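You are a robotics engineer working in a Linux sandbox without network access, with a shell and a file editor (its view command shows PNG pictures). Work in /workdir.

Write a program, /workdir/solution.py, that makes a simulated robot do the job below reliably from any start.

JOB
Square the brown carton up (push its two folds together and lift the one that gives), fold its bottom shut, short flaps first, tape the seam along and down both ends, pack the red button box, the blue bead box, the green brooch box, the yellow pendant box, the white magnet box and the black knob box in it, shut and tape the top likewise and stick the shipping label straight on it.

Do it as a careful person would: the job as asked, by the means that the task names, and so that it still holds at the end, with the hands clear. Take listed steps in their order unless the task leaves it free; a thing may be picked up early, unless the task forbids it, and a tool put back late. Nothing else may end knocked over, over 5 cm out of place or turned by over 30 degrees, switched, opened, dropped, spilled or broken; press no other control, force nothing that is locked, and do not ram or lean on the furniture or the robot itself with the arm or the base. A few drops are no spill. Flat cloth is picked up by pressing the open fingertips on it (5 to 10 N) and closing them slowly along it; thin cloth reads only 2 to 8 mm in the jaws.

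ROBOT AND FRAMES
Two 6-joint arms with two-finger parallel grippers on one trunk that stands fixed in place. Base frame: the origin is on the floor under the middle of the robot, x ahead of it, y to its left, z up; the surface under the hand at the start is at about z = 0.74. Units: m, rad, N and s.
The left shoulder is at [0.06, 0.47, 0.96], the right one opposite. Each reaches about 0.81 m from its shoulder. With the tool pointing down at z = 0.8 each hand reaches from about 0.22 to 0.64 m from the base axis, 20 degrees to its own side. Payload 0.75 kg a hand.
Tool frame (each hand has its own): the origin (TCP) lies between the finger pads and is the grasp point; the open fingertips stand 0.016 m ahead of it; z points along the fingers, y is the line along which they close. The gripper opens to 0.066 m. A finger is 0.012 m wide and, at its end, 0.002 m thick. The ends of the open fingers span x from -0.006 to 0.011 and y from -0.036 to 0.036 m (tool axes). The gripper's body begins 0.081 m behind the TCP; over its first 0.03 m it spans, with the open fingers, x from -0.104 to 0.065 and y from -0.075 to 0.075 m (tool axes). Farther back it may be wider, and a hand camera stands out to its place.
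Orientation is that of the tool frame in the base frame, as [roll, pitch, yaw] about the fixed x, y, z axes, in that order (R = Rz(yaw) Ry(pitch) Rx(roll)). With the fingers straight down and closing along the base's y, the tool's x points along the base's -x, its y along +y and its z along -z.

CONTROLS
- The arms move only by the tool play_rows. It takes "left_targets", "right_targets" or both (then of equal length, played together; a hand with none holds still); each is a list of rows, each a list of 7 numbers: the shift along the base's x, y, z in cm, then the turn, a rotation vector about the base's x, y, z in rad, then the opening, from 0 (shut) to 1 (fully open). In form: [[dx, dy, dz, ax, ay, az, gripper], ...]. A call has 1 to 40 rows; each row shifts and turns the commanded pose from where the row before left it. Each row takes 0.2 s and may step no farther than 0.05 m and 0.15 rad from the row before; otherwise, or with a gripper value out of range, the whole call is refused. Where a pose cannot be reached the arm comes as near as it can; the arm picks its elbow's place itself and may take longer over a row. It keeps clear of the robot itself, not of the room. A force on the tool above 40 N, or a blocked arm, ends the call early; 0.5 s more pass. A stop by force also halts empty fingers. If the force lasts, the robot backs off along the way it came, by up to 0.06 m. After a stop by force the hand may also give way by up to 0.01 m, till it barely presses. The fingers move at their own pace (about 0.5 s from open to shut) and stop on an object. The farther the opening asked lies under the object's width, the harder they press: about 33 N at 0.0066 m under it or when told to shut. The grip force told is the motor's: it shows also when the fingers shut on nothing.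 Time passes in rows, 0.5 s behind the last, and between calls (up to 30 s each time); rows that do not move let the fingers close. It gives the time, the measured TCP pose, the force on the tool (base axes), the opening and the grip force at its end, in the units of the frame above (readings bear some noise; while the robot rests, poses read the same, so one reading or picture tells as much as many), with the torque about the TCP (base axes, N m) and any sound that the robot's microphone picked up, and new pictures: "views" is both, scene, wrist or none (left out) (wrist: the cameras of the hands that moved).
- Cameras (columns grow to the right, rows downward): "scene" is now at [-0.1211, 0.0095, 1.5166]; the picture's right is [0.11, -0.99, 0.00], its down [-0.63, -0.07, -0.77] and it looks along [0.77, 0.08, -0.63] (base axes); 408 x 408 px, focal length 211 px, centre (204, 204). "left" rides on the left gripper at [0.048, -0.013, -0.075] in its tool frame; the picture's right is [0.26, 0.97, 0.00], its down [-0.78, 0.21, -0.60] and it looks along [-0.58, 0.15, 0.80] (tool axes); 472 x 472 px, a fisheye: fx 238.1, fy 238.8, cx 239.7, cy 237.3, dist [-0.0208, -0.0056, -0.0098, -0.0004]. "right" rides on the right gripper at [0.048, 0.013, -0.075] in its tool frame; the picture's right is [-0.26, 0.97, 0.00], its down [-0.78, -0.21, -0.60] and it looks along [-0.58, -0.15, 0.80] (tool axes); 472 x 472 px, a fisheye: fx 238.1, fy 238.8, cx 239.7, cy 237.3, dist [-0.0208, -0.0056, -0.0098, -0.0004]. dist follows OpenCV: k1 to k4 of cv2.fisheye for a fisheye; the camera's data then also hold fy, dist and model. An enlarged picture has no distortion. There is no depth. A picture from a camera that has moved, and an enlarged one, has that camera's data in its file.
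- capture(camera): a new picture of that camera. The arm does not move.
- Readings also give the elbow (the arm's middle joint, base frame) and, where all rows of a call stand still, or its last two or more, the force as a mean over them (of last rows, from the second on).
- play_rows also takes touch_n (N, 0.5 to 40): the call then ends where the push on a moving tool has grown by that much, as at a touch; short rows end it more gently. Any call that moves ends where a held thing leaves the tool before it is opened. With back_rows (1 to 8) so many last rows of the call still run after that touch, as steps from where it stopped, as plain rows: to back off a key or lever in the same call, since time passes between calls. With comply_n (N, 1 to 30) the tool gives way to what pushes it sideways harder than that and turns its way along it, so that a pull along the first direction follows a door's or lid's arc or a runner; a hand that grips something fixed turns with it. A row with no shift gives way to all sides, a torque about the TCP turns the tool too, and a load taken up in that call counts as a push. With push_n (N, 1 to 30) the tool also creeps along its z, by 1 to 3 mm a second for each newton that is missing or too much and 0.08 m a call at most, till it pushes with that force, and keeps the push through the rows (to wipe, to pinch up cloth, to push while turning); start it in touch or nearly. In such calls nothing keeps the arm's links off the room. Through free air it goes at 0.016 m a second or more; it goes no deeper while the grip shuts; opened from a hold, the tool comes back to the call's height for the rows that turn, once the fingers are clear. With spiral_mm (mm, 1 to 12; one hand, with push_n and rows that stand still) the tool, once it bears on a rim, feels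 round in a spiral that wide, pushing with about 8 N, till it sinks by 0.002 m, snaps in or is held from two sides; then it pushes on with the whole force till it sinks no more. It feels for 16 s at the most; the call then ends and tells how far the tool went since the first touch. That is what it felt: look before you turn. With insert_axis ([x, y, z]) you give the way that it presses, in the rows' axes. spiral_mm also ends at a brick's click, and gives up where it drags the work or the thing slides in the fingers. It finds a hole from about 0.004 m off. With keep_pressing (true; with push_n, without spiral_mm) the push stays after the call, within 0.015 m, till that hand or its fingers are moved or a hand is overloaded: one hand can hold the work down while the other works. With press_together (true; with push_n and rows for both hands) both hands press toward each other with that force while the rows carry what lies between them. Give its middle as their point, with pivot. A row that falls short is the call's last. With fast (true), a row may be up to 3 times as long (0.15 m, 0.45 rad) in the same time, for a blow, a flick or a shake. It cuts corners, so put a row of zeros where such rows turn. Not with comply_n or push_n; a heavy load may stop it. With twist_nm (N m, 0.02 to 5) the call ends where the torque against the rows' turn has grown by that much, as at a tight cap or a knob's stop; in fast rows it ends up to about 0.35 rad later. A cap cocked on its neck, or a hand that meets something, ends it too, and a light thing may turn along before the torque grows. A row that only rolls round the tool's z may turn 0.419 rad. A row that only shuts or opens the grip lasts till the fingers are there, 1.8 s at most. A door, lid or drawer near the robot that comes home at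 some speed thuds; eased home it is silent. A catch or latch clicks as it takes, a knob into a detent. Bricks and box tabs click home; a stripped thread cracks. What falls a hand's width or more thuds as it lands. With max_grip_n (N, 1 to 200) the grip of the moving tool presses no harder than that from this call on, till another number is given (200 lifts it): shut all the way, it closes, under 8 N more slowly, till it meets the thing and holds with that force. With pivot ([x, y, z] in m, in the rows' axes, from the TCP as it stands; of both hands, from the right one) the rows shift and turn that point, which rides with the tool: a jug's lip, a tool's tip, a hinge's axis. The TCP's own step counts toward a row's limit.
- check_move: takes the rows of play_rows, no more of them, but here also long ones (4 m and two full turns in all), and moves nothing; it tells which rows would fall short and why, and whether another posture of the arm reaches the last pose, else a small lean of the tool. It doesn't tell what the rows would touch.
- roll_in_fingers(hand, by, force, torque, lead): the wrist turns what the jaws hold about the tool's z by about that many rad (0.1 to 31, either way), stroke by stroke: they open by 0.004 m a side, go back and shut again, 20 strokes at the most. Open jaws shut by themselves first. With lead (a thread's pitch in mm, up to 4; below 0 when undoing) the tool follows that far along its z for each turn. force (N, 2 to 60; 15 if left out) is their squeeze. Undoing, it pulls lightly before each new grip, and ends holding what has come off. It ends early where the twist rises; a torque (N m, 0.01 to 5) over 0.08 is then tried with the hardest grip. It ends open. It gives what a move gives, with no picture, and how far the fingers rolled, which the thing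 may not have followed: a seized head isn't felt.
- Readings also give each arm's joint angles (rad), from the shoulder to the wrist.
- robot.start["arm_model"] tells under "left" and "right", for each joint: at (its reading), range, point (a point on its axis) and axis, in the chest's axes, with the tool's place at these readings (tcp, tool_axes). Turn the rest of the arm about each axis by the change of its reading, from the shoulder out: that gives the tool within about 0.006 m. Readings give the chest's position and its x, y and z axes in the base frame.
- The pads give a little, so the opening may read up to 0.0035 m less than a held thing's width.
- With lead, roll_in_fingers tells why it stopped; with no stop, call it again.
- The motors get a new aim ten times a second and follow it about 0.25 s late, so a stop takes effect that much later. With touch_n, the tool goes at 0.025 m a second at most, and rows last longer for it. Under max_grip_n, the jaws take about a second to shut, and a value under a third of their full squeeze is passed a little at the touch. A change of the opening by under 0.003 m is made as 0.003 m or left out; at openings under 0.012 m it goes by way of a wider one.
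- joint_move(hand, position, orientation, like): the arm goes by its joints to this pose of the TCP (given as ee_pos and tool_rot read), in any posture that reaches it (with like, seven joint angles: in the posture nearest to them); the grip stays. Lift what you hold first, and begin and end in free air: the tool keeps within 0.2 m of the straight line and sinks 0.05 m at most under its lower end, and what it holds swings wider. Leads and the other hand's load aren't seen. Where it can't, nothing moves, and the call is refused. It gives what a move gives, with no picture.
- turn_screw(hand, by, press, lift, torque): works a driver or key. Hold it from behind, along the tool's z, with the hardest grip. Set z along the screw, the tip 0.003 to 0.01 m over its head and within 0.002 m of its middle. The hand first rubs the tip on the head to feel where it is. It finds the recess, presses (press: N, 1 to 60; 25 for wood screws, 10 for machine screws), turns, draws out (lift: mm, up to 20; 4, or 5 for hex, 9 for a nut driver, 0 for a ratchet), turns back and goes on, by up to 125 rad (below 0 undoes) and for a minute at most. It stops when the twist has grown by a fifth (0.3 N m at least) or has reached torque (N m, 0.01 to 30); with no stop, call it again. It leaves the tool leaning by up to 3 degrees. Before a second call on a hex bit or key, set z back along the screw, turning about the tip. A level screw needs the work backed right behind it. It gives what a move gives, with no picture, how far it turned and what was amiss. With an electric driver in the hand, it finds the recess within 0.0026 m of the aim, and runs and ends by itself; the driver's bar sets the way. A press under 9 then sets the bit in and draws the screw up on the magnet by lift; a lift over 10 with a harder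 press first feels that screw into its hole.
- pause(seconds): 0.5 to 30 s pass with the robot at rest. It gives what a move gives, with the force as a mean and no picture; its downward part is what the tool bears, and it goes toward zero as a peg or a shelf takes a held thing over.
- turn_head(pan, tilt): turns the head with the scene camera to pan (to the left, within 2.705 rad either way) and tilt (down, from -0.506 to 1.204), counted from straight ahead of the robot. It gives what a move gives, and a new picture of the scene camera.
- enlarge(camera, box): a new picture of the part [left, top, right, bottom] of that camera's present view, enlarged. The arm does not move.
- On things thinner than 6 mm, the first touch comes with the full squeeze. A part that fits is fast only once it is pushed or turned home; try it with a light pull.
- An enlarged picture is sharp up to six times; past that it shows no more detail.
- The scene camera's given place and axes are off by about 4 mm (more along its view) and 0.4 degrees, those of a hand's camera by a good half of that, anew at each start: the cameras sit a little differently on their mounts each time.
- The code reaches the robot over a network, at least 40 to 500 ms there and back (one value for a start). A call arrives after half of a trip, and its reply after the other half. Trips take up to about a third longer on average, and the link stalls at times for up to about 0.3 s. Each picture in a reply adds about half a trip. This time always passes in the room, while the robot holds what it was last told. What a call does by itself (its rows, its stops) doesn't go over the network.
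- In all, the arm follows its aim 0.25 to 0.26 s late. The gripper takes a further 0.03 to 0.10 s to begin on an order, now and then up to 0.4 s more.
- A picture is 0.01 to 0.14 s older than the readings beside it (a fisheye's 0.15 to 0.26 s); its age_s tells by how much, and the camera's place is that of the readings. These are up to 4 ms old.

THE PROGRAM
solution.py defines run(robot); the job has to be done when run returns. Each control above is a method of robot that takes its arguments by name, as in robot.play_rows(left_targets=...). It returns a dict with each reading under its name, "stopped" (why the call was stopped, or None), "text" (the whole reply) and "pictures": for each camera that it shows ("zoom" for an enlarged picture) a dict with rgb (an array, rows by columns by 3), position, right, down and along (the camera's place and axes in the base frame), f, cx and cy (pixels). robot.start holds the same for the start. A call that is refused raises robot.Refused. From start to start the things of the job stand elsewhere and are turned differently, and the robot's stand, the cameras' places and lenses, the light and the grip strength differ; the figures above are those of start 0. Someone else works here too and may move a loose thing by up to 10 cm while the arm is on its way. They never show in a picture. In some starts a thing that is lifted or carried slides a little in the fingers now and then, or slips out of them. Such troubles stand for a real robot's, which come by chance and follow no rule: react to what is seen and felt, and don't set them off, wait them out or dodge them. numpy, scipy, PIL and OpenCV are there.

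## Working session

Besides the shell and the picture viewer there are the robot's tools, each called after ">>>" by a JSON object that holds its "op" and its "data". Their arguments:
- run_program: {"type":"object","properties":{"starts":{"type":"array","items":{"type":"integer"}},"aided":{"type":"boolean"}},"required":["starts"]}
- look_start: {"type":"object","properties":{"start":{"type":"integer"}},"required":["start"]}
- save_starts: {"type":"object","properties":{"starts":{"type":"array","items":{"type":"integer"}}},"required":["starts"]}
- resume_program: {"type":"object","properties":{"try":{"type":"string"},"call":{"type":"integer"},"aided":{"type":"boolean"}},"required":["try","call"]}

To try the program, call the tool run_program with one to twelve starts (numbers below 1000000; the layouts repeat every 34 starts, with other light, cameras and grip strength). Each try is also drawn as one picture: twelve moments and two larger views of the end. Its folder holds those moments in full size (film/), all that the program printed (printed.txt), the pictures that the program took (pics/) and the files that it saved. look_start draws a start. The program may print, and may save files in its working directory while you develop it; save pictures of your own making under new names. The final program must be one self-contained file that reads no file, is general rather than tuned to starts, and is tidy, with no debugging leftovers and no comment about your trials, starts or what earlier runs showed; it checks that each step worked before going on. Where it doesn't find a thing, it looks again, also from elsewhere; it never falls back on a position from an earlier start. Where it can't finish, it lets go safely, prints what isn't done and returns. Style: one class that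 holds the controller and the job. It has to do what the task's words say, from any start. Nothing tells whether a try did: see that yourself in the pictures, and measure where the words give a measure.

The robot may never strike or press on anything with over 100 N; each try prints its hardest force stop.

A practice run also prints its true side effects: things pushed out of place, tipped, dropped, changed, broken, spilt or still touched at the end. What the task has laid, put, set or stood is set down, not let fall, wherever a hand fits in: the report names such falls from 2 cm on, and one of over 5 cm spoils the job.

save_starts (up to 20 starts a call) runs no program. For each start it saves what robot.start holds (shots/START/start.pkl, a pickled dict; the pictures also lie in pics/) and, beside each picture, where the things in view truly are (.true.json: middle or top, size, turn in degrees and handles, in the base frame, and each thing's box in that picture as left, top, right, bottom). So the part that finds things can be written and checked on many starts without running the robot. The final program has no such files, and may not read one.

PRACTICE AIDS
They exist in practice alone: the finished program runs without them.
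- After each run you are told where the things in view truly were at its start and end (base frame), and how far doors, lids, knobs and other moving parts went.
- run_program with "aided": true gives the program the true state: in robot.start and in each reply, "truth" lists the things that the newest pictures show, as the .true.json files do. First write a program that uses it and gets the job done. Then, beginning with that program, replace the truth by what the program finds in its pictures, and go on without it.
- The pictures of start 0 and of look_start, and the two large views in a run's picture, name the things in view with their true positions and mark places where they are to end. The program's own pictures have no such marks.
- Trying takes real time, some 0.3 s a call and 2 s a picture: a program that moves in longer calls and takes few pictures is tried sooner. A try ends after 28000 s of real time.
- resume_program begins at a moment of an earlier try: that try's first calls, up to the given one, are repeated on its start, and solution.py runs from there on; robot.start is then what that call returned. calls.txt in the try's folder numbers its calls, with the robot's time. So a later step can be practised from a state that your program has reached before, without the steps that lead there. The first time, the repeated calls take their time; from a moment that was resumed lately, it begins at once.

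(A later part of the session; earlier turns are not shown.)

```bash
cd /workdir && cat src/a_base.py
```

```text
"""Squares up a flat carton, tapes its bottom, packs six boxes, tapes its top and labels it.

Lengths are in metres, joint angles in radians and all other angles in degrees.
A waypoint is (position, axes, opening), where None keeps what the hand has.
A block is (centre, axes, half sizes); things and arms are modelled as lists of blocks.
The carton's length lies along u, at the heading phi; v is level and points to the right of u.
"""
from contextlib import suppress
from itertools import islice, product, takewhile
from types import SimpleNamespace

import cv2
import numpy as np
from scipy.ndimage import map_coordinates
from scipy.optimize import minimize
from scipy.spatial.transform import Rotation

LEFT, RIGHT = 'left', 'right'
SIDE = {LEFT: 1, RIGHT: -1}
UP = np.array([0.0, 0.0, 1.0])

TABLE, BOARD, FEEDER = 0.74, 0.752, 0.827
LENGTH, WIDTH, HEIGHT, FLAP, CARD = 0.21, 0.15, 0.096, 0.075, 0.004
LYING, INVERTED, UPRIGHT = 'lying', 'inverted', 'upright'
RIM = {INVERTED: 0.912, UPRIGHT: 0.839}
TAPING_HEADING = 149
NEAR_FLAP, LEFT_FLAP, FAR_FLAP, RIGHT_FLAP = range(4)
GUN, LABEL = 'tape gun', 'shipping label'
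# The boxes in their order, with the colours of their lids as shares of the white of their stickers.
BOXES = {'red button box': (0.75, 0.28, 0.24), 'blue bead box': (0.29, 0.45, 0.72),
         'green brooch box': (0.34, 0.57, 0.38), 'yellow pendant box': (0.92, 0.77, 0.22),
         'white magnet box': (0.97, 0.98, 1.0), 'black knob box': (0.23, 0.23, 0.23)}
BOX_HALF = np.array([0.026, 0.026, 0.017])
LABEL_HALF, LABEL_ASIDE = np.array([0.057, 0.038, 0.0003]), -0.026
# Places on the tape gun: x runs toward its nose and z up, as it lies on its board.
GUN_GRIP = np.array([-0.038, -0.017, -0.009])
GUN_ROLL = np.array([0.038, 0.0105, 0.0])
GUN_ROLLER = np.array([0.141, -0.051, 0.0])
GUN_HALF_HEIGHT = 0.029
# How far the fingers lean toward the gun's nose, for the arm to reach all of the seam.
GUN_LEAN = {INVERTED: 26, UPRIGHT: 32}


# ---------------------------------------------------------------- geometry

def vec(*parts):
    return np.array(parts, float)


def norm(a):
    return np.linalg.norm(a, axis=-1)


def unit(a):
    return a / (norm(a)[..., None] + 1e-12)


def sin(angle):
    return np.sin(np.radians(angle))


def cos(angle):
    return np.cos(np.radians(angle))


def wrap(angle, period=360):
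    return (angle + period / 2) % period - period / 2


def rot_x(angle):
    c, s = cos(angle), sin(angle)
    return np.array([[1, 0, 0], [0, c, -s], [0, s, c]])


def rot_y(angle):
    c, s = cos(angle), sin(angle)
    return np.array([[c, 0, s], [0, 1, 0], [-s, 0, c]])


def rot_z(angle):
    c, s = cos(angle), sin(angle)
    return np.array([[c, -s, 0], [s, c, 0], [0, 0, 1]])


def turn_of(matrix):
    return Rotation.from_matrix(matrix).as_rotvec()


def turned(rotation_vector):
    return Rotation.from_rotvec(rotation_vector).as_matrix()


def heading_of(direction):
    return np.degrees(np.arctan2(direction[1], direction[0]))


def level_axes(phi):
    return vec(cos(phi), sin(phi), 0), vec(sin(phi), -cos(phi), 0)


def aim(heading, lean, roll=0):
    """Axes of a tool whose fingers lean from straight down toward a heading."""
    return rot_z(heading) @ rot_y(180 - lean) @ rot_z(roll)


def tip(point, axes, opening):
    """Waypoint that puts the middle of the fingertips at a point."""
    return point - 0.016 * axes[:, 2], axes, opening


def tip_corner(point, axes):
    """Waypoint that puts the leading corners of the open fingertips at a point."""
    return point - axes @ vec(-0.006, 0, 0.016), axes, 0.8


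def listed(left, right):
    """The hands that have a waypoint or a list of them, each with a list."""
    return {hand: route if isinstance(route, list) else [route]
            for hand, route in ((LEFT, left), (RIGHT, right)) if route is not None}


def block(low, high):
    low, high = vec(*low), vec(*high)
    return (low + high) / 2, np.eye(3), np.abs(high - low) / 2


def placed(blocks, origin, axes):
    return [(origin + axes @ centre, axes @ own, half) for centre, own, half in blocks]


def stacked(blocks):
    return [np.array(part) for part in zip(*blocks)]


def skin(blocks, spacing=0.025):
    """Points spread over blocks."""
    points = []
    for centre, axes, half in blocks:
        steps = [np.linspace(-h, h, int(2 * h / spacing) + 2) for h in half]
        points.append(centre + np.stack(np.meshgrid(*steps), -1).reshape(-1, 3) @ axes.T)
    return np.vstack(points)


def clearance(points, blocks):
    centres, axes, halves = stacked(blocks)
    local = (points[None] - centres[:, None]) @ axes
    return norm(np.maximum(np.abs(local) - halves[:, None], 0)).min()


# ---------------------------------------------------------------- the things

ROOM = [block((0.25, -0.9, 0.6), (1.0, 0.9, TABLE)),
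        block((-0.2, -0.7, 0.6), (0.18, 0.7, 0.83)),
        block((0.68, -0.3, TABLE), (0.8, 0.35, 1.0))]


def changed(thing, **changes):
    return SimpleNamespace(**{**vars(thing), **changes})


def loose(name, centre, phi=0):
    """A box, the gun or the label; `rest` tells how it is tipped, as it may be after a fall."""
    return SimpleNamespace(name=name, centre=centre, phi=phi, rest=np.eye(3), lost_at=None)


def axes_of(thing):
    return rot_z(thing.phi) @ thing.rest


def same_place(thing, before):
    return norm(thing.centre - before.centre) < 0.012 and abs(wrap(thing.phi - before.phi, 90)) < 6


def carton_blocks(carton):
    """The four walls, the four flaps of the end that is worked on, and those of the other end."""
    u, v = level_axes(carton.phi)
    if carton.stance == LYING:
        across, end, height = UP, -v, TABLE + CARD + WIDTH / 2 * sin(carton.theta)
    else:
        across, end, height = v, UP, RIM[carton.stance] - HEIGHT / 2
    middle = carton.centre + height * UP
    slant = sin(carton.theta) * across - cos(carton.theta) * u
    facing = cos(carton.theta) * across + sin(carton.theta) * u
    sides = [(-WIDTH / 2 * slant, u, -across), (LENGTH / 2 * u, slant, facing),
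             (WIDTH / 2 * slant, u, across), (-LENGTH / 2 * u, slant, -facing)]
    blocks = [(middle + place + CARD / 2 * out, np.c_[along, end, out],
               vec(WIDTH if i % 2 else LENGTH, HEIGHT, CARD) / 2)
              for i, (place, along, out) in enumerate(sides)]
    for way, angles in ((end, carton.flaps), (-end, [90 * (carton.stance == UPRIGHT)] * 4)):
        for i, ((place, along, out), angle) in enumerate(zip(sides, angles)):
            hinge = middle + place + CARD / 2 * out + (HEIGHT / 2 - i % 2 * CARD) * way
            reach, face = cos(angle) * way - sin(angle) * out, cos(angle) * out + sin(angle) * way
            blocks.append((hinge + FLAP / 2 * reach, np.c_[along, reach, face],
                           vec(WIDTH - 0.01 if i % 2 else LENGTH - 0.006, FLAP, CARD) / 2))
    return blocks


def gun_blocks(origin, axes):
    """The handle, the roll and the nose."""
    return placed([block((-0.1535, -0.028, -0.016), (-0.024, -0.006, 0.016)),
                   *[(GUN_ROLL, rot_z(a), vec(0.051, 0.021, GUN_HALF_HEIGHT)) for a in (0, 45, 90, 135)],
                   block((0.09, -0.063, -0.029), (0.153, -0.02, 0.029))], origin, axes)


def blocks_of(thing):
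    """The room that a box, the gun or the label on its feeder takes up."""
    if thing.name == GUN:
        return gun_blocks(thing.centre, axes_of(thing))
    feeder = block((-0.033, -0.06, BOARD - FEEDER), (0.087, 0.06, -0.001))
    return placed([feeder if thing.name == LABEL else block(-BOX_HALF, BOX_HALF)], thing.centre, axes_of(thing))


def resting(thing, height):
    """The thing raised or lowered till it rests on a level surface."""
    return changed(thing, centre=thing.centre + (height - skin(blocks_of(thing))[:, 2].min()) * UP)


# ---------------------------------------------------------------- the arms

JOINT_LOW = vec(-3.054, -1.815, 0.035, -3.054, -1.8326, -3.054)
JOINT_HIGH = vec(3.054, 1.2217, 3.1067, 3.054, 2.199, 3.054)
UPPER_ARM, FOREARM, HAND, FULL_OPENING = vec(0.0596, 0, 0.3), 0.3, 0.2, 0.066
HAND_BLOCKS = [block((-0.028, -0.078, -0.1), (0.028, 0.078, -0.075)),
               block((0.028, -0.025, -0.095), (0.065, 0.025, -0.07)),
               block((-0.118, -0.026, -0.14), (-0.065, 0.026, -0.093)),
               block((-0.065, -0.015, -0.14), (0, 0.015, -0.11)),
               block((-0.03, -0.03, -0.2), (0.03, 0.03, -0.1))]


def linkage(arm, q):
    """The tool's position and axes, the elbow, the wrist and the forearm's axes."""
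    a = np.degrees(q) * vec(-arm.side, 1, 1, -arm.side, 1, -arm.side)
    upper = rot_z(a[0]) @ rot_y(a[1])
    elbow = arm.shoulder + upper @ UPPER_ARM
    fore = upper @ rot_y(a[2]) @ rot_z(a[3])
    wrist = elbow + FOREARM * fore[:, 2]
    tool = fore @ rot_y(a[4]) @ rot_z(a[5])
    return wrist + HAND * tool[:, 2], tool, elbow, wrist, fore


def forward(arm, q):
    return linkage(arm, q)[:2]


def inverse(arm, position, axes, near=None):
    """Joint angles of a pose, those closest to `near` if it is given; None if out of reach."""
    wrist = position - HAND * axes[:, 2] - arm.shoulder
    upper, crook = norm(UPPER_ARM), np.arctan2(UPPER_ARM[0], UPPER_ARM[2])
    stretch = (wrist @ wrist - upper ** 2 - FOREARM ** 2) / (2 * upper * FOREARM)
    if abs(stretch) > 1:
        return None
    bend, pan = np.arccos(stretch), np.arctan2(wrist[1], wrist[0])
    pitch = np.arctan2(norm(wrist[:2]), wrist[2]) - np.arctan2(FOREARM * np.sin(bend), upper + FOREARM * stretch)
    m = (rot_z(np.degrees(pan)) @ rot_y(np.degrees(pitch + bend))).T @ axes
    q = vec(-arm.side * pan, pitch - crook, bend + crook, -arm.side * np.arctan2(m[1, 2], m[0, 2]),
            np.arccos(np.clip(m[2, 2], -1, 1)), -arm.side * np.arctan2(m[2, 1], -m[2, 0]))
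    if near is not None:
        twins = [near + wrap(t - near, 2 * np.pi) for t in (q, q * vec(1, 1, 1, 1, -1, 1) + np.pi * vec(0, 0, 0, 1, 0, 1))]
        q = min(twins, key=lambda t: np.abs(t - near).sum())
    return q


def in_range(q):
    return q is not None and bool(np.all(q > JOINT_LOW) and np.all(q < JOINT_HIGH))


def command_for(arm, q, drift):
    """The pose to order so that the soft joints, last moved the way of `drift`, come to rest at q."""
    _, tool, elbow, wrist, fore = linkage(arm, q)
    level = rot_z(np.degrees(-arm.side * q[0]))[:, 1]
    axles = np.array([0 * UP, level, level, -arm.side * fore[:, 2], fore[:, 1], -arm.side * tool[:, 2]])

    def moment(lever):
        return axles @ vec(-lever[1], lever[0], 0)

    upper = moment(elbow - arm.shoulder) * vec(0, 1, 0, 0, 0, 0)
    lower = moment(wrist - elbow) * vec(0, 1, 1, 0, 0, 0)
    own = 25.4 * upper + 17.8 * lower + moment(tool @ vec(-0.15, 0, 1.1))
    gun = arm.laden * (upper + lower + moment(tool @ vec(0.04, -0.018, 0.235)))
    friction = vec(3.7, 8.4, 6.2, 2.7, 4.6, 4.2) + vec(0, 1.3, 0.6, 2.7, 0.5, 0) * np.abs(own + 4 * gun)
    sag = vec(0, 2.4, 1.1, 6.6, 2.5, 68) * own + vec(0, 17.3, 8.7, 110, 38, 540) * gun
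    return forward(arm, q + (drift * friction - sag) / 1000 - arm.offset)


def hand_blocks(opening):
    """The gripper in its own frame; each finger is three blocks that taper toward the tip."""
    gap = FULL_OPENING / 2 * opening
    fingers = [block((-wide, s * gap, back), (wide, s * (gap + thick), front))
               for s in (1, -1)
               for wide, thick, back, front in ((0.008, 0.006, -0.006, 0.016), (0.017, 0.014, -0.03, -0.006),
                                                (0.027, 0.024, -0.075, -0.03))]
    return HAND_BLOCKS + fingers


def arm_blocks(arm, q, opening, load=()):
    position, tool, elbow, wrist, fore = linkage(arm, q)
    forearm = ((elbow + wrist) / 2, fore, vec(0.025, 0.04, FOREARM / 2 + 0.025))
    return placed(hand_blocks(opening) + list(load), position, tool) + [forearm]
```

```bash
cd /workdir && cat src/b_calib.py src/c_vision.py
```

```text
# ---------------------------------------------------------------- cameras

def as_view(picture):
    """A picture with its camera: the axes' columns are the picture's right, down and along."""
    return SimpleNamespace(
        rgb=np.ascontiguousarray(picture['rgb']), position=np.array(picture['position']),
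        axes=np.c_[picture['right'], picture['down'], picture['along']],
        focal=vec(picture['f'], picture.get('fy', picture['f'])),
        centre=vec(picture['cx'], picture['cy']) - 0.5,
        fisheye=picture['dist'] if picture.get('model') == 'fisheye' else None)


def project(view, points):
    """Pixel places of points, and whether the picture covers them."""
    local = (points - view.position) @ view.axes
    if view.fisheye is None:
        flat = local[..., :2] / np.maximum(local[..., 2:], 1e-6)
    else:
        radius = norm(local[..., :2])[..., None] + 1e-12
        angle = np.arctan2(radius, local[..., 2:])
        flat = local[..., :2] / radius * angle * np.polyval([*view.fisheye[::-1], 1], angle ** 2)
    pixels = view.centre + view.focal * flat
    inside = (pixels > 1).all(-1) & (pixels < np.array(view.rgb.shape[1::-1]) - 2).all(-1)
    return pixels, inside & (local[..., 2] > 0.55 * norm(local))


# ---------------------------------------------------------------- calibration
# The errors sought are the scene camera's shift and turn and, for each arm, six joint offsets,
# the shift of its shoulder and the shift and turn of its camera. They are found by making the
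# hand cameras agree with the scene camera on where the marks on the table and its things lie.

ERROR_SPREAD = np.r_[[0.005] * 3, [0.007] * 3, np.tile(np.r_[
    [0.015, 0.01, 0.01, 0.04, 0.02, 0.02], [0.004, 0.004, 0.0015], [0.002] * 3, [0.004] * 3], 2)]
ARM_ERRORS = {LEFT: slice(6, 21), RIGHT: slice(21, 36)}
# Hand poses that spread the joints widely: x, the left y, the right y, z, heading, lean and roll.
SURVEY_POSES = [(0.29, 0.21, -0.11, 0.93, -120, -20, -90), (0.46, 0.18, -0.18, 0.93, -20, -20, -80),
                (0.49, 0.33, -0.12, 0.93, -90, 50, 140), (0.37, 0.36, -0.26, 0.97, -50, 60, 140),
                (0.30, 0.20, -0.12, 0.94, -80, 40, -100), (0.44, 0.25, -0.15, 0.95, -150, 50, -100),
                (0.49, 0.24, -0.14, 0.95, 50, 60, -140), (0.46, 0.21, -0.09, 0.94, 10, 60, -130)]
MAP_STEP, MAP_CORNER, MAP_SHAPE, PATCH = 0.00125, vec(0.68, 0.6), (352, 960), 14


def true_scene_view(view, errors):
    return changed(view, position=view.position + errors[:3], axes=turned(errors[3:6]) @ view.axes)


def true_hand_view(view, errors):
    """The view's `arm` and `q` are the arm as drawn and its joint angles as read."""
    own = errors[ARM_ERRORS[view.hand]]
    (read, read_axes), (position, axes) = forward(view.arm, view.q), forward(view.arm, view.q + own[:6])
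    return changed(view, position=position + own[6:9] + axes @ ((view.position - read) @ read_axes + own[9:12]),
                   axes=axes @ turned(own[12:15]) @ read_axes.T @ view.axes)


def map_points(cells, level):
    return np.concatenate([MAP_CORNER - MAP_STEP * cells, np.full((*cells.shape[:-1], 1), level)], -1)


def top_down(view, level):
    """The fine texture of a view laid on a level map, and where the view covers that map steeply."""
    points = map_points(4 * np.indices(np.array(MAP_SHAPE) // 4).transpose(1, 2, 0) + 1.5, level)
    pixels, inside = project(view, points)
    inside &= norm(points - view.position) < 2.2 * (view.position[2] - level)
    pixels, inside = (cv2.resize(part.astype(np.float32), MAP_SHAPE[::-1]) for part in (pixels, inside))
    image = cv2.remap(view.rgb, pixels, None, cv2.INTER_LINEAR).astype(np.float32)
    return cv2.GaussianBlur(image, (0, 0), 1.3) - cv2.blur(cv2.blur(image, (19, 19)), (19, 19)), inside == 1


def patch_shift(window, patch):
    """How far a patch lies from the middle of a window, or None if it isn't clearly there."""
    score = cv2.matchTemplate(window, patch, cv2.TM_CCOEFF_NORMED)
    a, b = np.unravel_index(score.argmax(), score.shape)
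    if score[a, b] < 0.72 or min(a, b) == 0 or max(a, b) == len(score) - 1:
        return None
    before, after = vec(score[a - 1, b], score[a, b - 1]), vec(score[a + 1, b], score[a, b + 1])
    sharpness = 2 * score[a, b] - before - after
    if sharpness.min() < 0.01:
        return None
    return vec(a, b) - len(score) // 2 + (after - before) / (2 * sharpness)


def match_marks(tiles, hand_views, errors, reach):
    """Marks as rays of the scene camera with their levels, and their sightings by the hands."""
    rays, levels, sightings = [], [], []
    for level, count in ((0.746, 700), (BOARD + 2 * BOX_HALF[2], 200), (FEEDER, 200)):
        mosaic, covered = np.zeros((*MAP_SHAPE, 3), np.float32), np.zeros(MAP_SHAPE, np.uint8)
        for tile in tiles:
            image, inside = top_down(true_scene_view(tile, errors), level)
            inside = cv2.erode(inside.astype(np.uint8), np.ones((9, 9))) > 0
            mosaic[inside], covered[inside] = image[inside], 1
        covered = cv2.erode(np.pad(covered[1:-1, 1:-1], 1), np.ones((2 * PATCH + 3,) * 2))
        marks = cv2.goodFeaturesToTrack(mosaic.mean(2), count, 0.0005, 12, mask=covered, blockSize=11)
        marks = marks[:, 0, ::-1].astype(int)
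        for j, view in enumerate(true_hand_view(view, errors) for view in hand_views):
            image, inside = top_down(view, level)
            image = np.pad(image, ((reach, reach), (reach, reach), (0, 0)))
            for i, (r, c) in enumerate(marks - PATCH):
                if inside[r + PATCH, c + PATCH]:
                    size, span = 2 * PATCH + 1, 2 * (PATCH + reach) + 1
                    shift = patch_shift(image[r:r + span, c:c + span], mosaic[r:r + size, c:c + size])
                    if shift is not None:
                        ray = (map_points(marks[i] + shift, level) - view.position) @ view.axes
                        sightings.append((len(rays) + i, j, *ray))
        rays += list((map_points(marks, level) - tiles[0].position - errors[:3]) @ turned(errors[3:6]))
        levels += [level] * len(marks)
    return np.array(rays), np.array(levels), np.array(sightings).reshape(-1, 5)


def adjust_errors(tiles, hand_views, errors, reach, tolerances):
    """Robust least squares over the errors and the marks' heights; also counts each view's good marks."""
    rays, levels, sightings = match_marks(tiles, hand_views, errors, reach)
    mark, seen_in = sightings[:, :2].astype(int).T
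    heights, low = levels.copy(), levels < BOARD

    def misses(errors, heights):
        views = [true_hand_view(view, errors) for view in hand_views]
        hand_rays = np.einsum('nij,nj->ni', np.array([view.axes for view in views])[seen_in], sightings[:, 2:])
        hits = [origin + ray * ((heights[mark] - origin[..., 2]) / ray[:, 2])[:, None] for origin, ray in (
            (np.array([view.position for view in views])[seen_in], hand_rays),
            (tiles[0].position + errors[:3], rays[mark] @ turned(errors[3:6]).T))]
        return (hits[0] - hits[1])[:, :2]

    for tolerance in tolerances:
        # A low mark lies either on the table or on a board or the flat carton, 12 mm higher.
        expected = levels + low * 0.0058 * np.tanh((heights - levels) / 0.002)
        height_spread = np.where(low, 1.5 * tolerance, 0.002)
        miss = misses(errors, heights)
        by_error = np.stack([(misses(errors + 1e-5 * e, heights) - miss) / 1e-5 for e in np.eye(len(errors))], -1)
        by_height = (misses(errors, heights + 1e-5) - miss) / 1e-5
        weight = ((1 + (norm(miss) / tolerance) ** 2) * max(0.0015, tolerance / 2)) ** -2
        cross = np.zeros((len(levels), len(errors)))
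        np.add.at(cross, mark, np.einsum('n,nij,ni->nj', weight, by_error, by_height))
        firmness = np.bincount(mark, weight * norm(by_height) ** 2, len(levels)) + height_spread ** -2
        pull = (np.bincount(mark, weight * (by_height * miss).sum(1), len(levels))
                + (heights - expected) / height_spread ** 2)
        normal = (np.einsum('n,nij,nik->jk', weight, by_error, by_error) + np.diag(ERROR_SPREAD ** -2)
                  - cross.T @ (cross / firmness[:, None]))
        step = -np.linalg.solve(normal, np.einsum('n,nij,ni->j', weight, by_error, miss)
                                + errors / ERROR_SPREAD ** 2 - cross.T @ (pull / firmness))
        errors, heights = errors + step, heights - (pull + cross @ step) / firmness
    good = norm(misses(errors, heights)) < 0.002
    return errors, np.bincount(seen_in[good], minlength=len(hand_views))


def find_errors(tiles, hand_views):
    """Match far and wide till the errors settle, then closely."""
    errors = np.zeros(len(ERROR_SPREAD))
    for _ in range(6):
        before = errors
        errors, marks = adjust_errors(tiles, hand_views, errors, 20, (0.02, 0.012, 0.008, 0.005, 0.003))
        if np.abs(errors - before).max() < 0.012 and np.median(marks.reshape(-1, 2), 0).min() > 20:
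            break
    return adjust_errors(tiles, hand_views, errors, 6, (0.004, 0.003, 0.002, 0.0015, 0.0015))


# ---------------------------------------------------------------- finding things
# A thing is found by laying the edges of its shape, some blocks and rings, on those of a picture.

DIRECTIONS, FAINT = 12, 0.11
# The twelve edges of a unit block: the axis each runs along and the side of the block it is on.
EDGE_AXES = np.repeat(np.eye(3), 4, 0)
EDGE_SIDES = np.array([np.roll((0, a, b), axis) for axis in range(3) for a, b in product((1, -1), repeat=2)])


def with_edges(view, in_the_way):
    """The view with a map of edge strength for each direction, blank where some blocks hide the picture."""
    clear = np.ones(view.rgb.shape[:2], np.uint8)
    for part in in_the_way:
        points = skin([part], 0.02)
        points = points[(points - view.position) @ view.axes[:, 2] > 0.01]
        if len(points):
            cv2.fillConvexPoly(clear, cv2.convexHull(project(view, points)[0].astype(np.int32)), 0)
    clear = cv2.erode(clear, np.ones((11, 11)))
    shade = np.log(view.rgb.astype(np.float32) + 25)
    shade = cv2.GaussianBlur(3 * shade - 2 * shade.mean(2, keepdims=True), (0, 0), 1.1)
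    down, right = np.gradient(shade, axis=(0, 1))
    rows, columns = np.indices((13, 13)) - 6
    edges = []
    for angle in np.arange(DIRECTIONS + 1) * 180 / DIRECTIONS:
        c, s = float(cos(angle)), float(sin(angle))
        streak = np.exp(-((c * columns + s * rows) / 4.5) ** 2 - ((c * rows - s * columns) / 0.8) ** 2)
        slope = norm(cv2.filter2D(c * down - s * right, -1, streak / streak.sum()))
        strength = slope / (slope + 0.05)
        edges.append((strength - cv2.blur(strength, (25, 25))) * clear)
    return changed(view, edges=np.array(edges), clear=clear, screens=[])


def seen_from(eye, points, blocks):
    """Which points no block hides."""
    centres, axes, halves = stacked(blocks)
    start = (eye - centres)[:, None] @ axes
    ray = (points - eye) @ axes + 1e-9
    middle, half = -start / ray, np.abs(np.maximum(halves[:, None] - 0.0007, 0) / ray)
    return ((middle - half).max(2) >= np.minimum((middle + half).min(2), 1)).all(0)


def outline(shape, view, pixels, screens=()):
    """The edges of a shape that can be seen, as the middles and the spans of pieces so many pixels long."""
    (blocks, rings), eye = shape, view.position
    centres, axes, halves = stacked(blocks)
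    spacing = pixels * norm(centres.mean(0) - eye) / view.focal[0]
    facing = (EDGE_SIDES * ((eye - centres)[:, None] @ axes) > halves[:, None]).any(2)
    middles = (centres[:, None] + (EDGE_SIDES * halves[:, None]) @ axes.transpose(0, 2, 1))[facing]
    spans = ((2 * EDGE_AXES * halves[:, None]) @ axes.transpose(0, 2, 1))[facing]
    counts = np.round(norm(spans) / spacing).astype(int)
    edge = np.repeat(np.arange(len(counts)), counts)
    spans = spans[edge] / counts[edge, None]
    middles = middles[edge] + (np.arange(len(edge)) - (np.cumsum(counts) - (counts + 1) / 2)[edge])[:, None] * spans
    for centre, own, radius in (ring for ring in rings if (eye - ring[0]) @ ring[1][:, 2] > 0):
        angles = np.linspace(0, 360, int(2 * np.pi * radius / spacing) + 9)
        corners = centre + radius * np.c_[cos(angles), sin(angles)] @ own[:, :2].T
        middles, spans = np.r_[middles, (corners[1:] + corners[:-1]) / 2], np.r_[spans, np.diff(corners, axis=0)]
    seen = seen_from(eye, middles, [*blocks, *screens])
    return middles[seen], spans[seen]


def edge_cells(view, middles, spans):
    """Where pieces of edge lie in the view's edge maps, their spans in pixels and whether they show."""
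    pixels, inside = project(view, middles)
    runs = project(view, middles + spans)[0] - pixels
    direction = np.arctan2(runs[..., 1], runs[..., 0]) / np.pi % 1 * DIRECTIONS
    return np.stack([direction, *pixels.T[::-1] * inside]), runs, inside


def match(view, shape):
    """How much speaks for a shape, and the mean edge strength on its outline; edges that coincide count once."""
    cells, runs, inside = edge_cells(view, *outline(shape, view, 10, view.screens))
    shown = inside & (view.clear[tuple(cells[1:].round().astype(int))] > 0)
    cells, runs = cells[:, shown], runs[shown] @ (1, 1j) + 1e-6
    places, lengths = cells[2] + 1j * cells[1], np.abs(runs)
    apart = (places[:, None] - places) / runs
    twins = (np.maximum(1 - np.abs(apart.real), 0) * np.maximum(1 - np.abs(apart.imag) * lengths / 6, 0)
             * (runs[:, None] / runs * lengths / lengths[:, None]).real ** 2)
    weights = np.sqrt(lengths) / twins.sum(1)
    total = weights @ map_coordinates(view.edges, cells, order=1)
    return total - FAINT * weights.sum(), total / (weights.sum() + 10)


def likely_places(view, thing, shape_of, slack, swing, step):
    """The thing shifted and turned over a grid: its places with their scores, best first and apart."""
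    middles, spans = outline(shape_of(thing), view, 15)
    reach = np.abs(middles - thing.centre)[:, :2].max()
    blur = 1 + int(step * view.focal[0] / norm(middles.mean(0) - view.position))
    edges = np.array([cv2.dilate(layer, np.ones((blur | 1,) * 2)) for layer in view.edges])
    line = np.arange(-int(slack / step), int(slack / step) + 1) * step
    shifts = np.array([(x, y, 0) for x, y in product(line, line)])
    turns = np.linspace(-swing, swing, 2 * int(np.radians(swing) * reach / step) + 1) if swing else [0]
    scores = []
    for turn in turns:
        points = (middles - thing.centre) @ rot_z(turn).T + thing.centre
        direction = edge_cells(view, points, spans @ rot_z(turn).T)[0][0].round().astype(int)
        pixels, inside = project(view, points + shifts[:, None])
        columns, rows = (pixels.T * inside.T + 0.5).astype(int)
        scores.append((edges[direction, rows.T, columns.T] * inside).mean(1))
    turns, scores = np.array(turns)[np.argmax(scores, 0)], np.max(scores, 0)
    while scores.max() > -1:
        best = scores.argmax()
        yield scores[best], changed(thing, centre=thing.centre + shifts[best], phi=thing.phi + turns[best])
        scores[norm(shifts - shifts[best]) < 0.02] = -1


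def climb(score, values, steps):
    """Change one value at a time, in ever smaller steps, as long as the score grows."""
    best = score(values)
    for scale in (1, 1, 0.5, 0.25):
        for change in np.diag(scale * steps)[steps > 0]:
            for sign in (1, -1):
                before = best
                for _ in range(4):
                    trial = score(values + sign * change)
                    if trial <= best:
                        break
                    best, values = trial, values + sign * change
                if best > before:
                    break
    return values


def colours_at(view, points):
    pixels = project(view, points)[0].astype(np.float32).reshape(1, -1, 2)
    return cv2.remap(view.rgb, pixels, None, cv2.INTER_LINEAR).reshape(points.shape) + 1.0


def box_name(view, box):
    """Which box it is by the colour of its lid; None if it has no bright sticker."""
    top = box.centre + BOX_HALF[2] * UP
    spokes = np.array([level_axes(box.phi + angle)[0] for angle in range(45, 405, 15)])
    lid = np.median([colours_at(view, top + radius * spokes[::6]) for radius in (0.027, 0.029, 0.031)], (0, 1))
    white = np.percentile(colours_at(view, top + 0.018 * spokes), 70, 0)
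    if white.min() < min(1.3 * np.median(view.rgb.min(2)), 200):
        return None
    misses = lid / white - list(BOXES.values())
    return list(BOXES)[norm(misses - 0.8 * misses.mean(1, keepdims=True)).argmin()]


def gun_shape(origin, axes):
    """The handle, and the rims of the roll, its hub and its cap."""
    return (placed([block((-0.148, -0.027, -0.014), (-0.023, -0.007, 0.014))], origin, axes),
            [(origin + axes @ (GUN_ROLL + height * UP), np.sign(height) * axes, radius)
             for height, radius in ((0.024, 0.055), (0.024, 0.037), (0.03, 0.0145), (-0.024, 0.055), (-0.024, 0.037))])


def loose_shape(thing):
    centre, axes = thing.centre, axes_of(thing)
    if thing.name == GUN:
        return gun_shape(centre, axes)
    if thing.name == LABEL:
        return [(centre, axes, LABEL_HALF)], []
    lid, tray = block((-0.026, -0.026, 0.003), BOX_HALF), block((-0.025, -0.025, -0.017), (0.025, 0.025, 0.008))
    return placed([lid, tray], centre, axes), [(centre + BOX_HALF[2] * axes[:, 2], axes, 0.0225)]


def good_fits(view, guesses, shape_of, slack, swing, step):
    """The thing where it fits best near each of the guesses, with the `quality` of that fit; best first."""
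    def polished(thing):
        def moved(change):
            return changed(thing, centre=thing.centre + step / 2 * vec(*change[:2], 0), phi=thing.phi + 3 * change[2])

        fit = moved(minimize(lambda change: -match(view, shape_of(moved(change)))[0], np.zeros(3), method='Nelder-Mead',
                             options={'initial_simplex': np.eye(4, 3) - 0.25, 'xatol': 0.1, 'fatol': 0.1}).x)
        return changed(fit, quality=match(view, shape_of(fit))[1])

    fits = [polished(next(likely_places(view, guess, shape_of, slack, swing, step))[1]) for guess in guesses]
    return sorted((fit for fit in fits if fit.quality > {GUN: 0.16, LABEL: 0.27}.get(fit.name, 0.13)),
                  key=lambda fit: -fit.quality)


def fit_loose(view, thing, slack):
    """A box, the gun or the label within so much of where it is expected, or None."""
    if slack < 0.03:
        return next(iter(good_fits(view, [thing], loose_shape, slack, 15, 0.002)), None)
    places = islice(likely_places(view, thing, loose_shape, slack, 45, 0.005), 12 if thing.name in BOXES else 4)
    fits = good_fits(view, [place for _, place in places], loose_shape, 0.009, 15, 0.002)
    return next((fit for fit in fits if fit.name not in BOXES or box_name(view, fit) == fit.name), None)


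def ways_to_lie(thing):
    """The thing on each side that it can rest on, turned by quarters where that changes its look."""
    rests = [np.eye(3), rot_x(180)]
    if thing.name == GUN:
        ways = product(rests + [rot_y(-21) @ rot_x(-90), rot_y(-7) @ rot_x(90)], range(0, 360, 90))
    else:
        ways = [*product(rests, [0]), *product([rot_x(90)], range(0, 360, 90))]
    return [resting(changed(thing, rest=rest, phi=phi), (TABLE + BOARD) / 2) for rest, phi in ways]


def fit_fallen(looks, thing, others):
    """A box or the gun, however it lies and apart from the others, or None.

    Each look is a view with the place around which, and how far, to search it; all must agree."""
    def evidence(guess):
        if any(norm(guess.centre - other.centre) < 0.028 for other in others):
            return -np.inf
        return sum(match(view, loose_shape(guess))[0] for view, _, _ in looks)

    def at_best_height(guess, eye):
        ray = (eye - guess.centre) / (eye - guess.centre)[2]
        return max((changed(guess, centre=guess.centre + rise * ray) for rise in np.arange(-0.006, 0.045, 0.009)), key=evidence)

    def polished(guess):
        def moved(change):
            return changed(guess, centre=guess.centre + change[:3], phi=guess.phi + change[3],
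                           rest=rot_x(change[4]) @ rot_y(change[5]) @ guess.rest)

        steps = np.repeat((0.004, 4 if thing.name == GUN else 9), 3)
        return moved(climb(lambda change: evidence(moved(change)), np.zeros(6), steps))

    guesses = [at_best_height(guess, view.position)
               for view, place, slack in looks for way in ways_to_lie(changed(thing, centre=place))
               for _, guess in islice(likely_places(view, way, loose_shape, slack, 45, 0.008 if thing.name == GUN else 0.005),
                                      2 if thing.name == GUN else 7)]
    best = polished(max(map(polished, sorted(guesses, key=evidence)[-10:]), key=evidence))
    return changed(best, quality=evidence(best)) if evidence(best) > 0 else None


def fit_held_gun(view, position, tool):
    """The gun's origin and axes in the frame of the hand, or None.

    The gun can slide and tilt between the jaws; its weight may also twist it a little for the time being."""
    def frame(gun, twist):
        axes = rot_z(gun.phi) @ jaws
        return gun.centre - axes @ (vec(0.013, 0, 0.024) + rot_z(twist) @ GUN_GRIP - GUN_GRIP), axes @ rot_z(twist)

    jaws = rot_x(90)
    view = changed(view, position=(view.position - position) @ tool @ jaws, axes=(tool @ jaws).T @ view.axes)
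    guesses = [SimpleNamespace(name=GUN, centre=rot_z(tilt) @ vec(0.053, -0.033, 0.017), phi=tilt, twist=twist)
               for tilt, twist in product((22, 34, 46), (0, -3))]
    for fit in good_fits(view, guesses, lambda gun: gun_shape(*frame(gun, gun.twist)), 0.018, 6, 0.002):
        origin, axes = frame(fit, 0)
        return SimpleNamespace(origin=jaws @ origin, axes=jaws @ axes)
    return None


def carton_shape(carton):
    return carton_blocks(carton), []


def fit_carton(view, expected, slack, theta_slack, flap_slack):
    """The carton whose place, squareness and flaps fit best within so much of those expected."""
    def carton(values):
        return changed(expected, centre=vec(*values[:2], 0), phi=values[2], theta=values[3], flaps=list(values[4:]))

    def score(values):
        if (np.abs(values[3:] - (expected.theta, *expected.flaps)) > (theta_slack, *[flap_slack] * 4)).any() or values[3] < 1.9:
            return -np.inf
        return match(view, carton_shape(carton(values)))[0] - 0.03 * np.abs(values[4:] - expected.flaps).sum()

    thetas = [expected.theta] + [theta for theta in range(2, 110, 7) if 5 < abs(theta - expected.theta) < theta_slack]
    step = np.clip(slack / 6, 0.004, 0.008)
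    places = sorted((place for theta in thetas for place in islice(likely_places(
        view, changed(expected, theta=theta), carton_shape, slack, min(45, 400 * slack), step), 2)), key=lambda place: -place[0])
    fits = []
    for rough, place in places[:3]:
        if rough > 0.85 * places[0][0] or not fits:
            values = vec(*place.centre[:2], place.phi, place.theta, *place.flaps)
            values = climb(score, values, vec(0.003, 0.003, 1.5, 2 * (theta_slack > 0), 0, 0, 0, 0))
            if flap_slack:
                for flap, angle in enumerate(expected.flaps):
                    angles = np.arange(angle - flap_slack, min(angle + flap_slack, 92), 3)
                    values = max((values + (a - angle) * np.eye(8)[4 + flap] for a in angles), key=score)
                values = climb(score, values, vec(0.002, 0.002, 1, 2 * (theta_slack > 0), 3, 3, 3, 3))
            fits.append(values)
    found = carton(max(fits, key=score))
    return changed(found, quality=match(view, carton_shape(found))[1])
```

```bash
cd /workdir && cat src/d_ctl.py src/e_look.py
```

```text
# ---------------------------------------------------------------- the controller and the job

class CartonPacker:
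    """Moves the arms, keeps track of the things and does the job; a step that fails raises RuntimeError."""

    def __init__(self, robot):
        self.robot, self.reading = robot, robot.start
        self.errors = np.zeros(len(ERROR_SPREAD))
        self.drawn = {hand: SimpleNamespace(side=side, shoulder=vec(0.06, 0.47 * side, 0.96))
                      for hand, side in SIDE.items()}
        self.arms = {hand: changed(arm, offset=np.zeros(6), opening=1.0, laden=False, load=[])
                     for hand, arm in self.drawn.items()}
        for hand in SIDE:
            self.take_over(hand)
        self.heard = ''
        self.head = self.spot = self.packing_spot = self.carton = self.label = None
        self.gun = self.gun_home = self.held_gun = self.held_box = None
        self.boxes = {}

    # ------------------------------------------------------------ moving

    def read_joints(self, hand):
        """Joint angles as read; the pose tells them more finely than their own readings do."""
        coarse = np.array(self.reading[hand + '_joint angles'])[[0, 1, 3, 4, 5, 6]]
        axes = Rotation.from_euler('xyz', self.reading[hand + '_tool_rot']).as_matrix()
        fine = inverse(self.drawn[hand], np.array(self.reading[hand + '_ee_pos']), axes, coarse)
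        return coarse if fine is None else fine

    def joints(self, hand):
        return self.read_joints(hand) + self.arms[hand].offset

    def pose(self, hand):
        return forward(self.arms[hand], self.joints(hand))

    def width(self, hand):
        return self.reading[hand + '_grip_width']

    def short_by(self, hand):
        return norm(self.pose(hand)[0] - self.arms[hand].position)

    def take_over(self, hand):
        """Go on from where the hand is, as the robot does at the start and after a stop."""
        arm = self.arms[hand]
        arm.q, arm.drift = self.joints(hand), np.zeros(6)
        arm.position, arm.axes = forward(arm, arm.q)
        arm.command = command_for(arm, arm.q, arm.drift)

    def play(self, paths, touching=(), **options):
        """Run a list of (joint angles, opening) for each hand. What a hand in free air is left
        short of its goal is added to its next move; a touching hand keeps pressing instead."""
        paths = self.eased(paths)
        for first in range(0, max(map(len, paths.values())), 40):
            rows = {hand + '_targets': [self.next_row(self.arms[hand], *step) for step in path[first:first + 40]]
                    for hand, path in paths.items()}
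            self.reading = self.robot.play_rows(**rows, **options)
            self.heard += ' '.join(line for line in self.reading['text'].split('\n') if 'heard' in line)
            if self.reading['stopped']:
                for hand in paths:
                    self.take_over(hand)
                raise RuntimeError(self.reading['stopped'])
        for hand in paths:
            arm = self.arms[hand]
            arm.position, arm.axes = forward(arm, arm.q)
            if hand not in touching:
                arm.q = self.joints(hand)
                arm.command = command_for(arm, arm.q, arm.drift)

    def eased(self, paths):
        """The paths with more rows wherever a joint would jump, as it does near a straight wrist."""
        joints = {hand: np.array([self.arms[hand].q] + [q for q, _ in path]) for hand, path in paths.items()}
        parts = 1 + (np.abs(np.diff(np.hstack(list(joints.values())), axis=0)).max(1) / 0.25).astype(int)
        return {hand: [(q, path[i][1]) for i, count in enumerate(parts)
                       for q in np.linspace(*joints[hand][i:i + 2], count + 1)[1:]] for hand, path in paths.items()}

    @staticmethod
    def next_row(arm, q, opening):
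        arm.drift = np.clip(arm.drift + (q - arm.q) / 0.002, -1, 1)
        arm.q, arm.opening = q, float(np.clip(opening, 0, 1))
        position, axes = command_for(arm, q, arm.drift)
        shift, turn = position - arm.command[0], turn_of(axes @ arm.command[1].T)
        shift, turn = shift / max(1, norm(shift) / 0.0495), turn / max(1, norm(turn) / 0.148)
        arm.command = arm.command[0] + shift, turned(turn) @ arm.command[1]
        return [*map(float, 100 * shift), *map(float, turn), arm.opening]

    def move(self, left=None, right=None, step=0.025, turn=0.09, hold=0, touching=(), **options):
        """Move the hands in step along straight lines, each to one waypoint or through a list of them."""
        routes = listed(left, right)
        last = {hand: (arm.position, arm.axes, arm.opening) for hand, arm in self.arms.items()}
        paths = {hand: [(self.arms[hand].q, None)] for hand in routes}
        for i in range(max(map(len, routes.values()))):
            goals = {hand: [old if new is None else new for new, old in zip(route[min(i, len(route) - 1)], last[hand])]
                     for hand, route in routes.items()}
            legs = {hand: (goal[0] - last[hand][0], turn_of(goal[1] @ last[hand][1].T), goal[2] - last[hand][2])
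                    for hand, goal in goals.items()}
            count = max(int(max(norm(shift) / step, norm(swing) / turn)) + 1 for shift, swing, _ in legs.values())
            for (hand, (shift, swing, widening)), t in product(legs.items(), np.arange(1, count + 1) / count):
                position, axes, opening = last[hand]
                q = inverse(self.arms[hand], position + t * shift, turned(t * swing) @ axes, paths[hand][-1][0])
                if not in_range(q):
                    raise RuntimeError(f'the {hand} hand cannot reach {goals[hand][0].round(2)}')
                paths[hand].append((q, opening + t * widening))
            last = goals
        self.play({hand: path[1:] + hold * path[-1:] for hand, path in paths.items()}, touching, **options)

    def push(self, left=None, right=None, step=0.012, **options):
        self.move(left, right, step=step, touching=tuple(SIDE), **options)

    def move_both(self, pairs, **options):
        self.move(*map(list, zip(*pairs)), **options)

    def push_both(self, pairs, **options):
        self.push(*map(list, zip(*pairs)), **options)

    def arrive(self, left=None, right=None, **options):
        """Move through free air, then take up what the hands are left short."""
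        self.move(left, right, **options)
        short = {hand: (None, None, None) for hand in listed(left, right) if self.short_by(hand) > 0.002}
        if short:
            self.move(**short, hold=1)

    def grip(self, hand, opening, force=200):
        self.push(**{hand: (None, None, opening)}, hold=2 if opening else 4, max_grip_n=force)

    def withdraw(self, hand, opening, distance=0.07):
        """Let go and draw back along the fingers."""
        arm = self.arms[hand]
        self.grip(hand, opening)
        self.move(**{hand: (arm.position - distance * arm.axes[:, 2], None, None)})

    def things(self, but=None):
        """The loose things that are known to lie about."""
        return [thing for thing in (*self.boxes.values(), self.label, None if self.held_gun else self.gun)
                if thing and thing is not but and thing is not self.held_box and thing.lost_at is None]

    def obstacles(self, but=None):
        return sum(map(blocks_of, self.things(but)), ROOM + (carton_blocks(self.carton) if self.carton else []))

    def room_at(self, postures, obstacles):
        """How far the arms named are from the things and from the other arm at these joint angles."""
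        bodies = {hand: arm_blocks(arm, postures.get(hand, arm.q), arm.opening, arm.load)
                  for hand, arm in self.arms.items()}
        return min(clearance(skin(bodies[hand]), obstacles + bodies[RIGHT if hand == LEFT else LEFT])
                   for hand in postures)

    def joint_line(self, stops):
        """Postures, one for each row, on straight lines between postures."""
        for a, b in zip(stops, stops[1:]):
            poses = [[forward(self.arms[hand], q) for q in np.linspace(a[hand], b[hand], 9)] for hand in a]
            count = 1 + int(8 * max(max(norm(m[0] - n[0]) / 0.04, norm(turn_of(m[1] @ n[1].T)) / 0.135)
                                    for line in poses for m, n in zip(line, line[1:])))
            for t in np.arange(1, count + 1) / count:
                yield {hand: a[hand] + t * (b[hand] - a[hand]) for hand in a}

    def clear_route(self, first, goals):
        """The most direct of a few routes from postures to waypoints that keeps clear of everything."""
        def postures(poses, lift=0.0, aside=0.0):
            return {hand: inverse(self.arms[hand], pose[0] + vec(0, aside * SIDE[hand], lift), pose[1])
                    for hand, pose in poses.items()}

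        starts = {hand: forward(self.arms[hand], q) for hand, q in first.items()}
        final, obstacles = postures(goals), self.obstacles()
        if not all(map(in_range, final.values())):
            raise RuntimeError('a hand cannot reach its place')
        wanted = 0.9 * min(0.025, self.room_at(first, obstacles), self.room_at(final, obstacles))
        detours, routes = [[]], []
        for way in ((0.05,), (0.1,), (0.05, 0.08), (0.16,), (0.12, 0.1)):
            out, back = postures(starts, *way), postures(goals, *way)
            detours += [[back], [out], [out, back]]
        for detour in detours:
            if all(in_range(q) for stop in detour for q in stop.values()):
                route = list(self.joint_line([first, *detour, final]))
                rooms = np.minimum([self.room_at(stop, obstacles) for stop in route], 0.025)
                if rooms.min() >= max(wanted, 0.012):
                    return route
                routes.append((((0.025 - rooms) ** 2).sum(), route))
        return min(routes, key=lambda entry: entry[0])[1]

    def travel(self, left=None, right=None):
        """Move the hands by their joints and round obstacles, each to a waypoint or through a list of them."""
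        routes = listed(left, right)
        stop, paths = {hand: self.arms[hand].q for hand in routes}, {hand: [] for hand in routes}
        for waypoints in zip(*routes.values()):
            for stop in self.clear_route(stop, dict(zip(routes, waypoints))):
                for hand, (_, _, opening) in zip(routes, waypoints):
                    paths[hand].append((stop[hand], self.arms[hand].opening if opening is None else opening))
        self.play(paths)

    def ease_at(self, hand, position, axes):
        """1 for a pose well away from the joints' ends, full stretch and a straight wrist; down to 0."""
        q = inverse(self.arms[hand], position, axes)
        if not in_range(q):
            return 0
        return min(1, q[4] / 0.35, (q[2] - 0.5) / 0.3, *(q - JOINT_LOW) / 0.15, *(JOINT_HIGH - q) / 0.15)

    def fitness(self, hand, waypoint, obstacles, room=0.006):
        """1 for a waypoint that the arm reaches at ease with so much room round the gripper; down to 0."""
        position, axes, opening = waypoint
        ease = self.ease_at(hand, position, axes)
        return ease and min(1, ease, clearance(skin(placed(hand_blocks(opening), position, axes)), obstacles) / room)

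    def step_aside(self, *hands):
        """Take hands to the sides of the carton, out of the way of the view on it."""
        self.wait_at({hand: (vec(0.38, 0.02 + 0.27 * SIDE[hand], 1.02), aim(-60 * SIDE[hand], 20), None) for hand in hands})

    def park(self, *hands):
        """Take hands off the table, out of the way of the view on all of it."""
        self.wait_at({hand: (vec(0.22, 0.56 * SIDE[hand], 1.03), aim(20 * SIDE[hand], 0), None) for hand in hands})

    def wait_at(self, places):
        if self.held_gun and RIGHT in places:
            places[RIGHT] = self.gun_swing()[1]
        self.travel(**places)

    # ------------------------------------------------------------ looking

    def scene_view(self, point, radius):
        """An enlarged picture of what lies within a radius of a point."""
        size = len(self.head.rgb)
        half = int(min(radius / norm(point - self.head.position) * self.head.focal[0], size / 2))
        column, row = np.clip(project(self.head, point)[0], half, size - half).astype(int).tolist()
        reply = self.robot.enlarge(camera='scene', box=[column - half, row - half, column + half, row + half])
        return true_scene_view(as_view(reply['pictures']['zoom']), self.errors)

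    def hand_view(self, hand):
        self.reading = self.robot.pause(seconds=0.5)
        view = as_view(self.robot.capture(camera=hand)['pictures'][hand])
        return true_hand_view(changed(view, hand=hand, arm=self.drawn[hand], q=self.read_joints(hand)), self.errors)

    def calibrate(self):
        self.park(LEFT, RIGHT)
        self.head = as_view(self.robot.turn_head(pan=0, tilt=0.85)['pictures']['scene'])
        hand_views = []
        for rise in (0.0, 0.015):
            tiles = [self.scene_view(vec(0.46, y, TABLE), 0.2) for y in (0.42, 0.14, -0.14, -0.42)]
            for x, left_y, right_y, z, heading, lean, roll in SURVEY_POSES:
                self.travel((vec(x, left_y, z + rise), aim(heading, lean, roll), 1),
                            (vec(x, right_y, z + rise), aim(-heading, lean, -roll), 1))
                hand_views += [self.hand_view(hand) for hand in SIDE]
            self.park(LEFT, RIGHT)
            errors, marks = find_errors(tiles, hand_views)
            if np.all((marks.reshape(-1, 2) >= 15).sum(0) >= 6):
                break
        else:
            raise RuntimeError('the cameras do not agree on the table')
        self.errors = errors
        for hand, arm in self.arms.items():
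            own = errors[ARM_ERRORS[hand]]
            arm.offset, arm.shoulder, arm.q = own[:6], arm.shoulder + own[6:9], arm.q + own[:6]
            arm.position, arm.axes = forward(arm, arm.q)
            arm.command = command_for(arm, arm.q, arm.drift)


    def scene_look(self, point, radius):
        arms = [part for hand, arm in self.arms.items()
                for part in arm_blocks(arm, self.joints(hand), self.width(hand) / FULL_OPENING, arm.load)]
        return with_edges(self.scene_view(point, radius), arms)

    def hand_look(self, hand):
        return with_edges(self.hand_view(hand), placed(hand_blocks(self.width(hand) / FULL_OPENING), *self.pose(hand)))

    def looks_for(self, thing, hand, slack, close):
        """One view after another in which to seek a thing, each with how far to search."""
        if close:
            yield self.scene_look(thing.centre, 0.15) if thing.name == LABEL else self.hand_look(hand), 0.02
            self.park(hand)
        yield self.scene_look(thing.centre, slack + 0.08), slack
        self.park(LEFT, RIGHT)
        yield self.scene_look(thing.centre, 0.36), 0.3
        aside = SIDE[hand] * np.clip(SIDE[hand] * thing.centre[1], 0.15, 0.55)
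        self.travel(**{hand: (vec(0.4, aside, 1.0), aim(0, 10), None)})
        yield self.hand_look(hand), 0.2

    def find(self, thing, hand, slack=0.13, close=False):
        """Bring the place of a box, the gun or the label up to date; the hand may be close to it already."""
        for view, reach in self.looks_for(thing, hand, slack, close):
            found = fit_loose(view, thing, reach)
            if found:
                vars(thing).update(vars(found))
                return thing
        raise RuntimeError(f'the {thing.name} cannot be found')

    def find_fallen(self, thing, hand):
        """Seek a thing that has left the hand: first under where that was felt, then where it lay before."""
        places = [place * vec(1, 1, 0) + BOARD * UP for place in (thing.lost_at, thing.centre)]
        middle, obstacles = np.mean(places, 0), self.obstacles()
        slack = norm(places[0] - middle) + 0.2
        self.park(LEFT, RIGHT)
        looks = [(changed(self.scene_look(middle, slack + 0.05), screens=obstacles), middle, slack)]
        for place in places:
            heading = heading_of(place - self.arms[hand].shoulder)
            for roll in (110, -110):
                tools = [aim(heading + aside, lean, roll) for lean, aside in product((15, 30, 45), (0, 30, -30))]
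                self.travel(**{hand: max(((place - back * tool[:, 2], tool, 1) for tool, back in product(tools, (0.21, 0.28))),
                                         key=lambda waypoint: self.fitness(hand, waypoint, obstacles, 0.02))})
                looks.append((changed(self.hand_look(hand), screens=obstacles), place, 0.15))
            found = fit_fallen(looks, thing, self.things())
            if found:
                return vars(thing).update(vars(found), lost_at=None)
        raise RuntimeError(f'the {thing.name} has slipped out and cannot be found')

    def approach(self, thing, hand, waypoint):
        """Travel to waypoint(), which goes by a thing's place, again if the thing is moved meanwhile."""
        for _ in range(4):
            before = changed(thing)
            self.travel(**{hand: waypoint()})
            if same_place(self.find(thing, hand, close=True), before):
                if norm(self.arms[hand].position - waypoint()[0]) > 0.02:
                    self.travel(**{hand: waypoint()})
                return
        raise RuntimeError(f'the {thing.name} does not stay put')

    def find_carton(self, slack=0.02, theta_slack=0, flap_slack=0, **expected):
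        """Look for the carton where and as it is expected, and farther off if that fits poorly."""
        self.carton = changed(self.carton, **expected)
        view = self.scene_look(self.carton.centre + 0.82 * UP, 0.25)
        fits = [fit_carton(view, self.carton, slack, theta_slack, flap_slack)]
        if fits[0].quality < 0.2:
            fits.append(fit_carton(view, self.carton, 0.13, theta_slack, flap_slack))
        if not self.accept_carton(fits):
            raise RuntimeError('the carton is not as expected')

    def accept_carton(self, fits):
        best = max(fits, key=lambda fit: fit.quality)
        if best.quality > 0.13:
            self.carton = best
        return self.carton is best

    def seek_carton(self, *guesses):
        """Look all round for a carton like one of the guesses, if need be from the hands too."""
        for hand in (None, LEFT, RIGHT):
            if hand:
                self.step_aside(hand)
            view = self.hand_look(hand) if hand else self.scene_look(guesses[0].centre + 0.8 * UP, 0.3)
            fits = []
            for guess in guesses:
                loose, lying = min(guess.flaps) < 90, guess.stance == LYING
                skew = {LYING: 90, INVERTED: 30, UPRIGHT: 0}[guess.stance]
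                fits.append(fit_carton(view, guess, 0.15, loose * skew, 50 * (loose and not lying)))
            if self.accept_carton(fits):
                return
        raise RuntimeError('the carton cannot be found')

    def approach_carton(self, waypoints):
        """Travel to waypoints(), which go by the carton's place, again if it is moved meanwhile."""
        for _ in range(3):
            self.travel(*waypoints())
            before = self.carton
            self.find_carton()
            if same_place(self.carton, before):
                return
        raise RuntimeError('the carton does not stay put')

    def find_held_gun(self):
        for _ in range(2):
            held = fit_held_gun(with_edges(self.hand_view(RIGHT), []), *self.pose(RIGHT))
            if held:
                return self.note_held_gun(held)
        raise RuntimeError('the tape gun does not show in the hand')

    def survey(self):
        def sought(name, hand, *place):
            return self.find(loose(name, vec(*place)), hand, 0.21)

        self.boxes = {name: sought(name, LEFT, 0.44, 0.39, BOARD + BOX_HALF[2]) for name in BOXES}
        self.gun = sought(GUN, RIGHT, 0.45, -0.28, BOARD + GUN_HALF_HEIGHT)
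        self.label = sought(LABEL, RIGHT, 0.45, -0.42, FEEDER)
        self.seek_carton(SimpleNamespace(stance=LYING, centre=vec(0.44, 0.02, 0), phi=90, theta=2, flaps=[0] * 4))

    def tape_is_on(self):
        """Whether the seam and the near end show the tape's colour, which has less blue than the card's."""
        path = ([(along, 0) for along in np.linspace(-0.095, 0.105, 30)]
                + [(0.109, height) for height in np.linspace(-0.004, -0.026, 8)])
        colours = colours_at(self.scene_view(self.on_top(0, 0, -0.02), 0.16), np.array(
            [[self.on_top(along, aside, height) for aside in (-0.055, 0.055, -0.006, 0, 0.006)] for along, height in path]))
        blue = colours[..., 2] / colours[..., 0]
        return (blue[:, 2:].mean(1) > 0.82 * blue[:, :2].mean(1)).sum() <= 2
```

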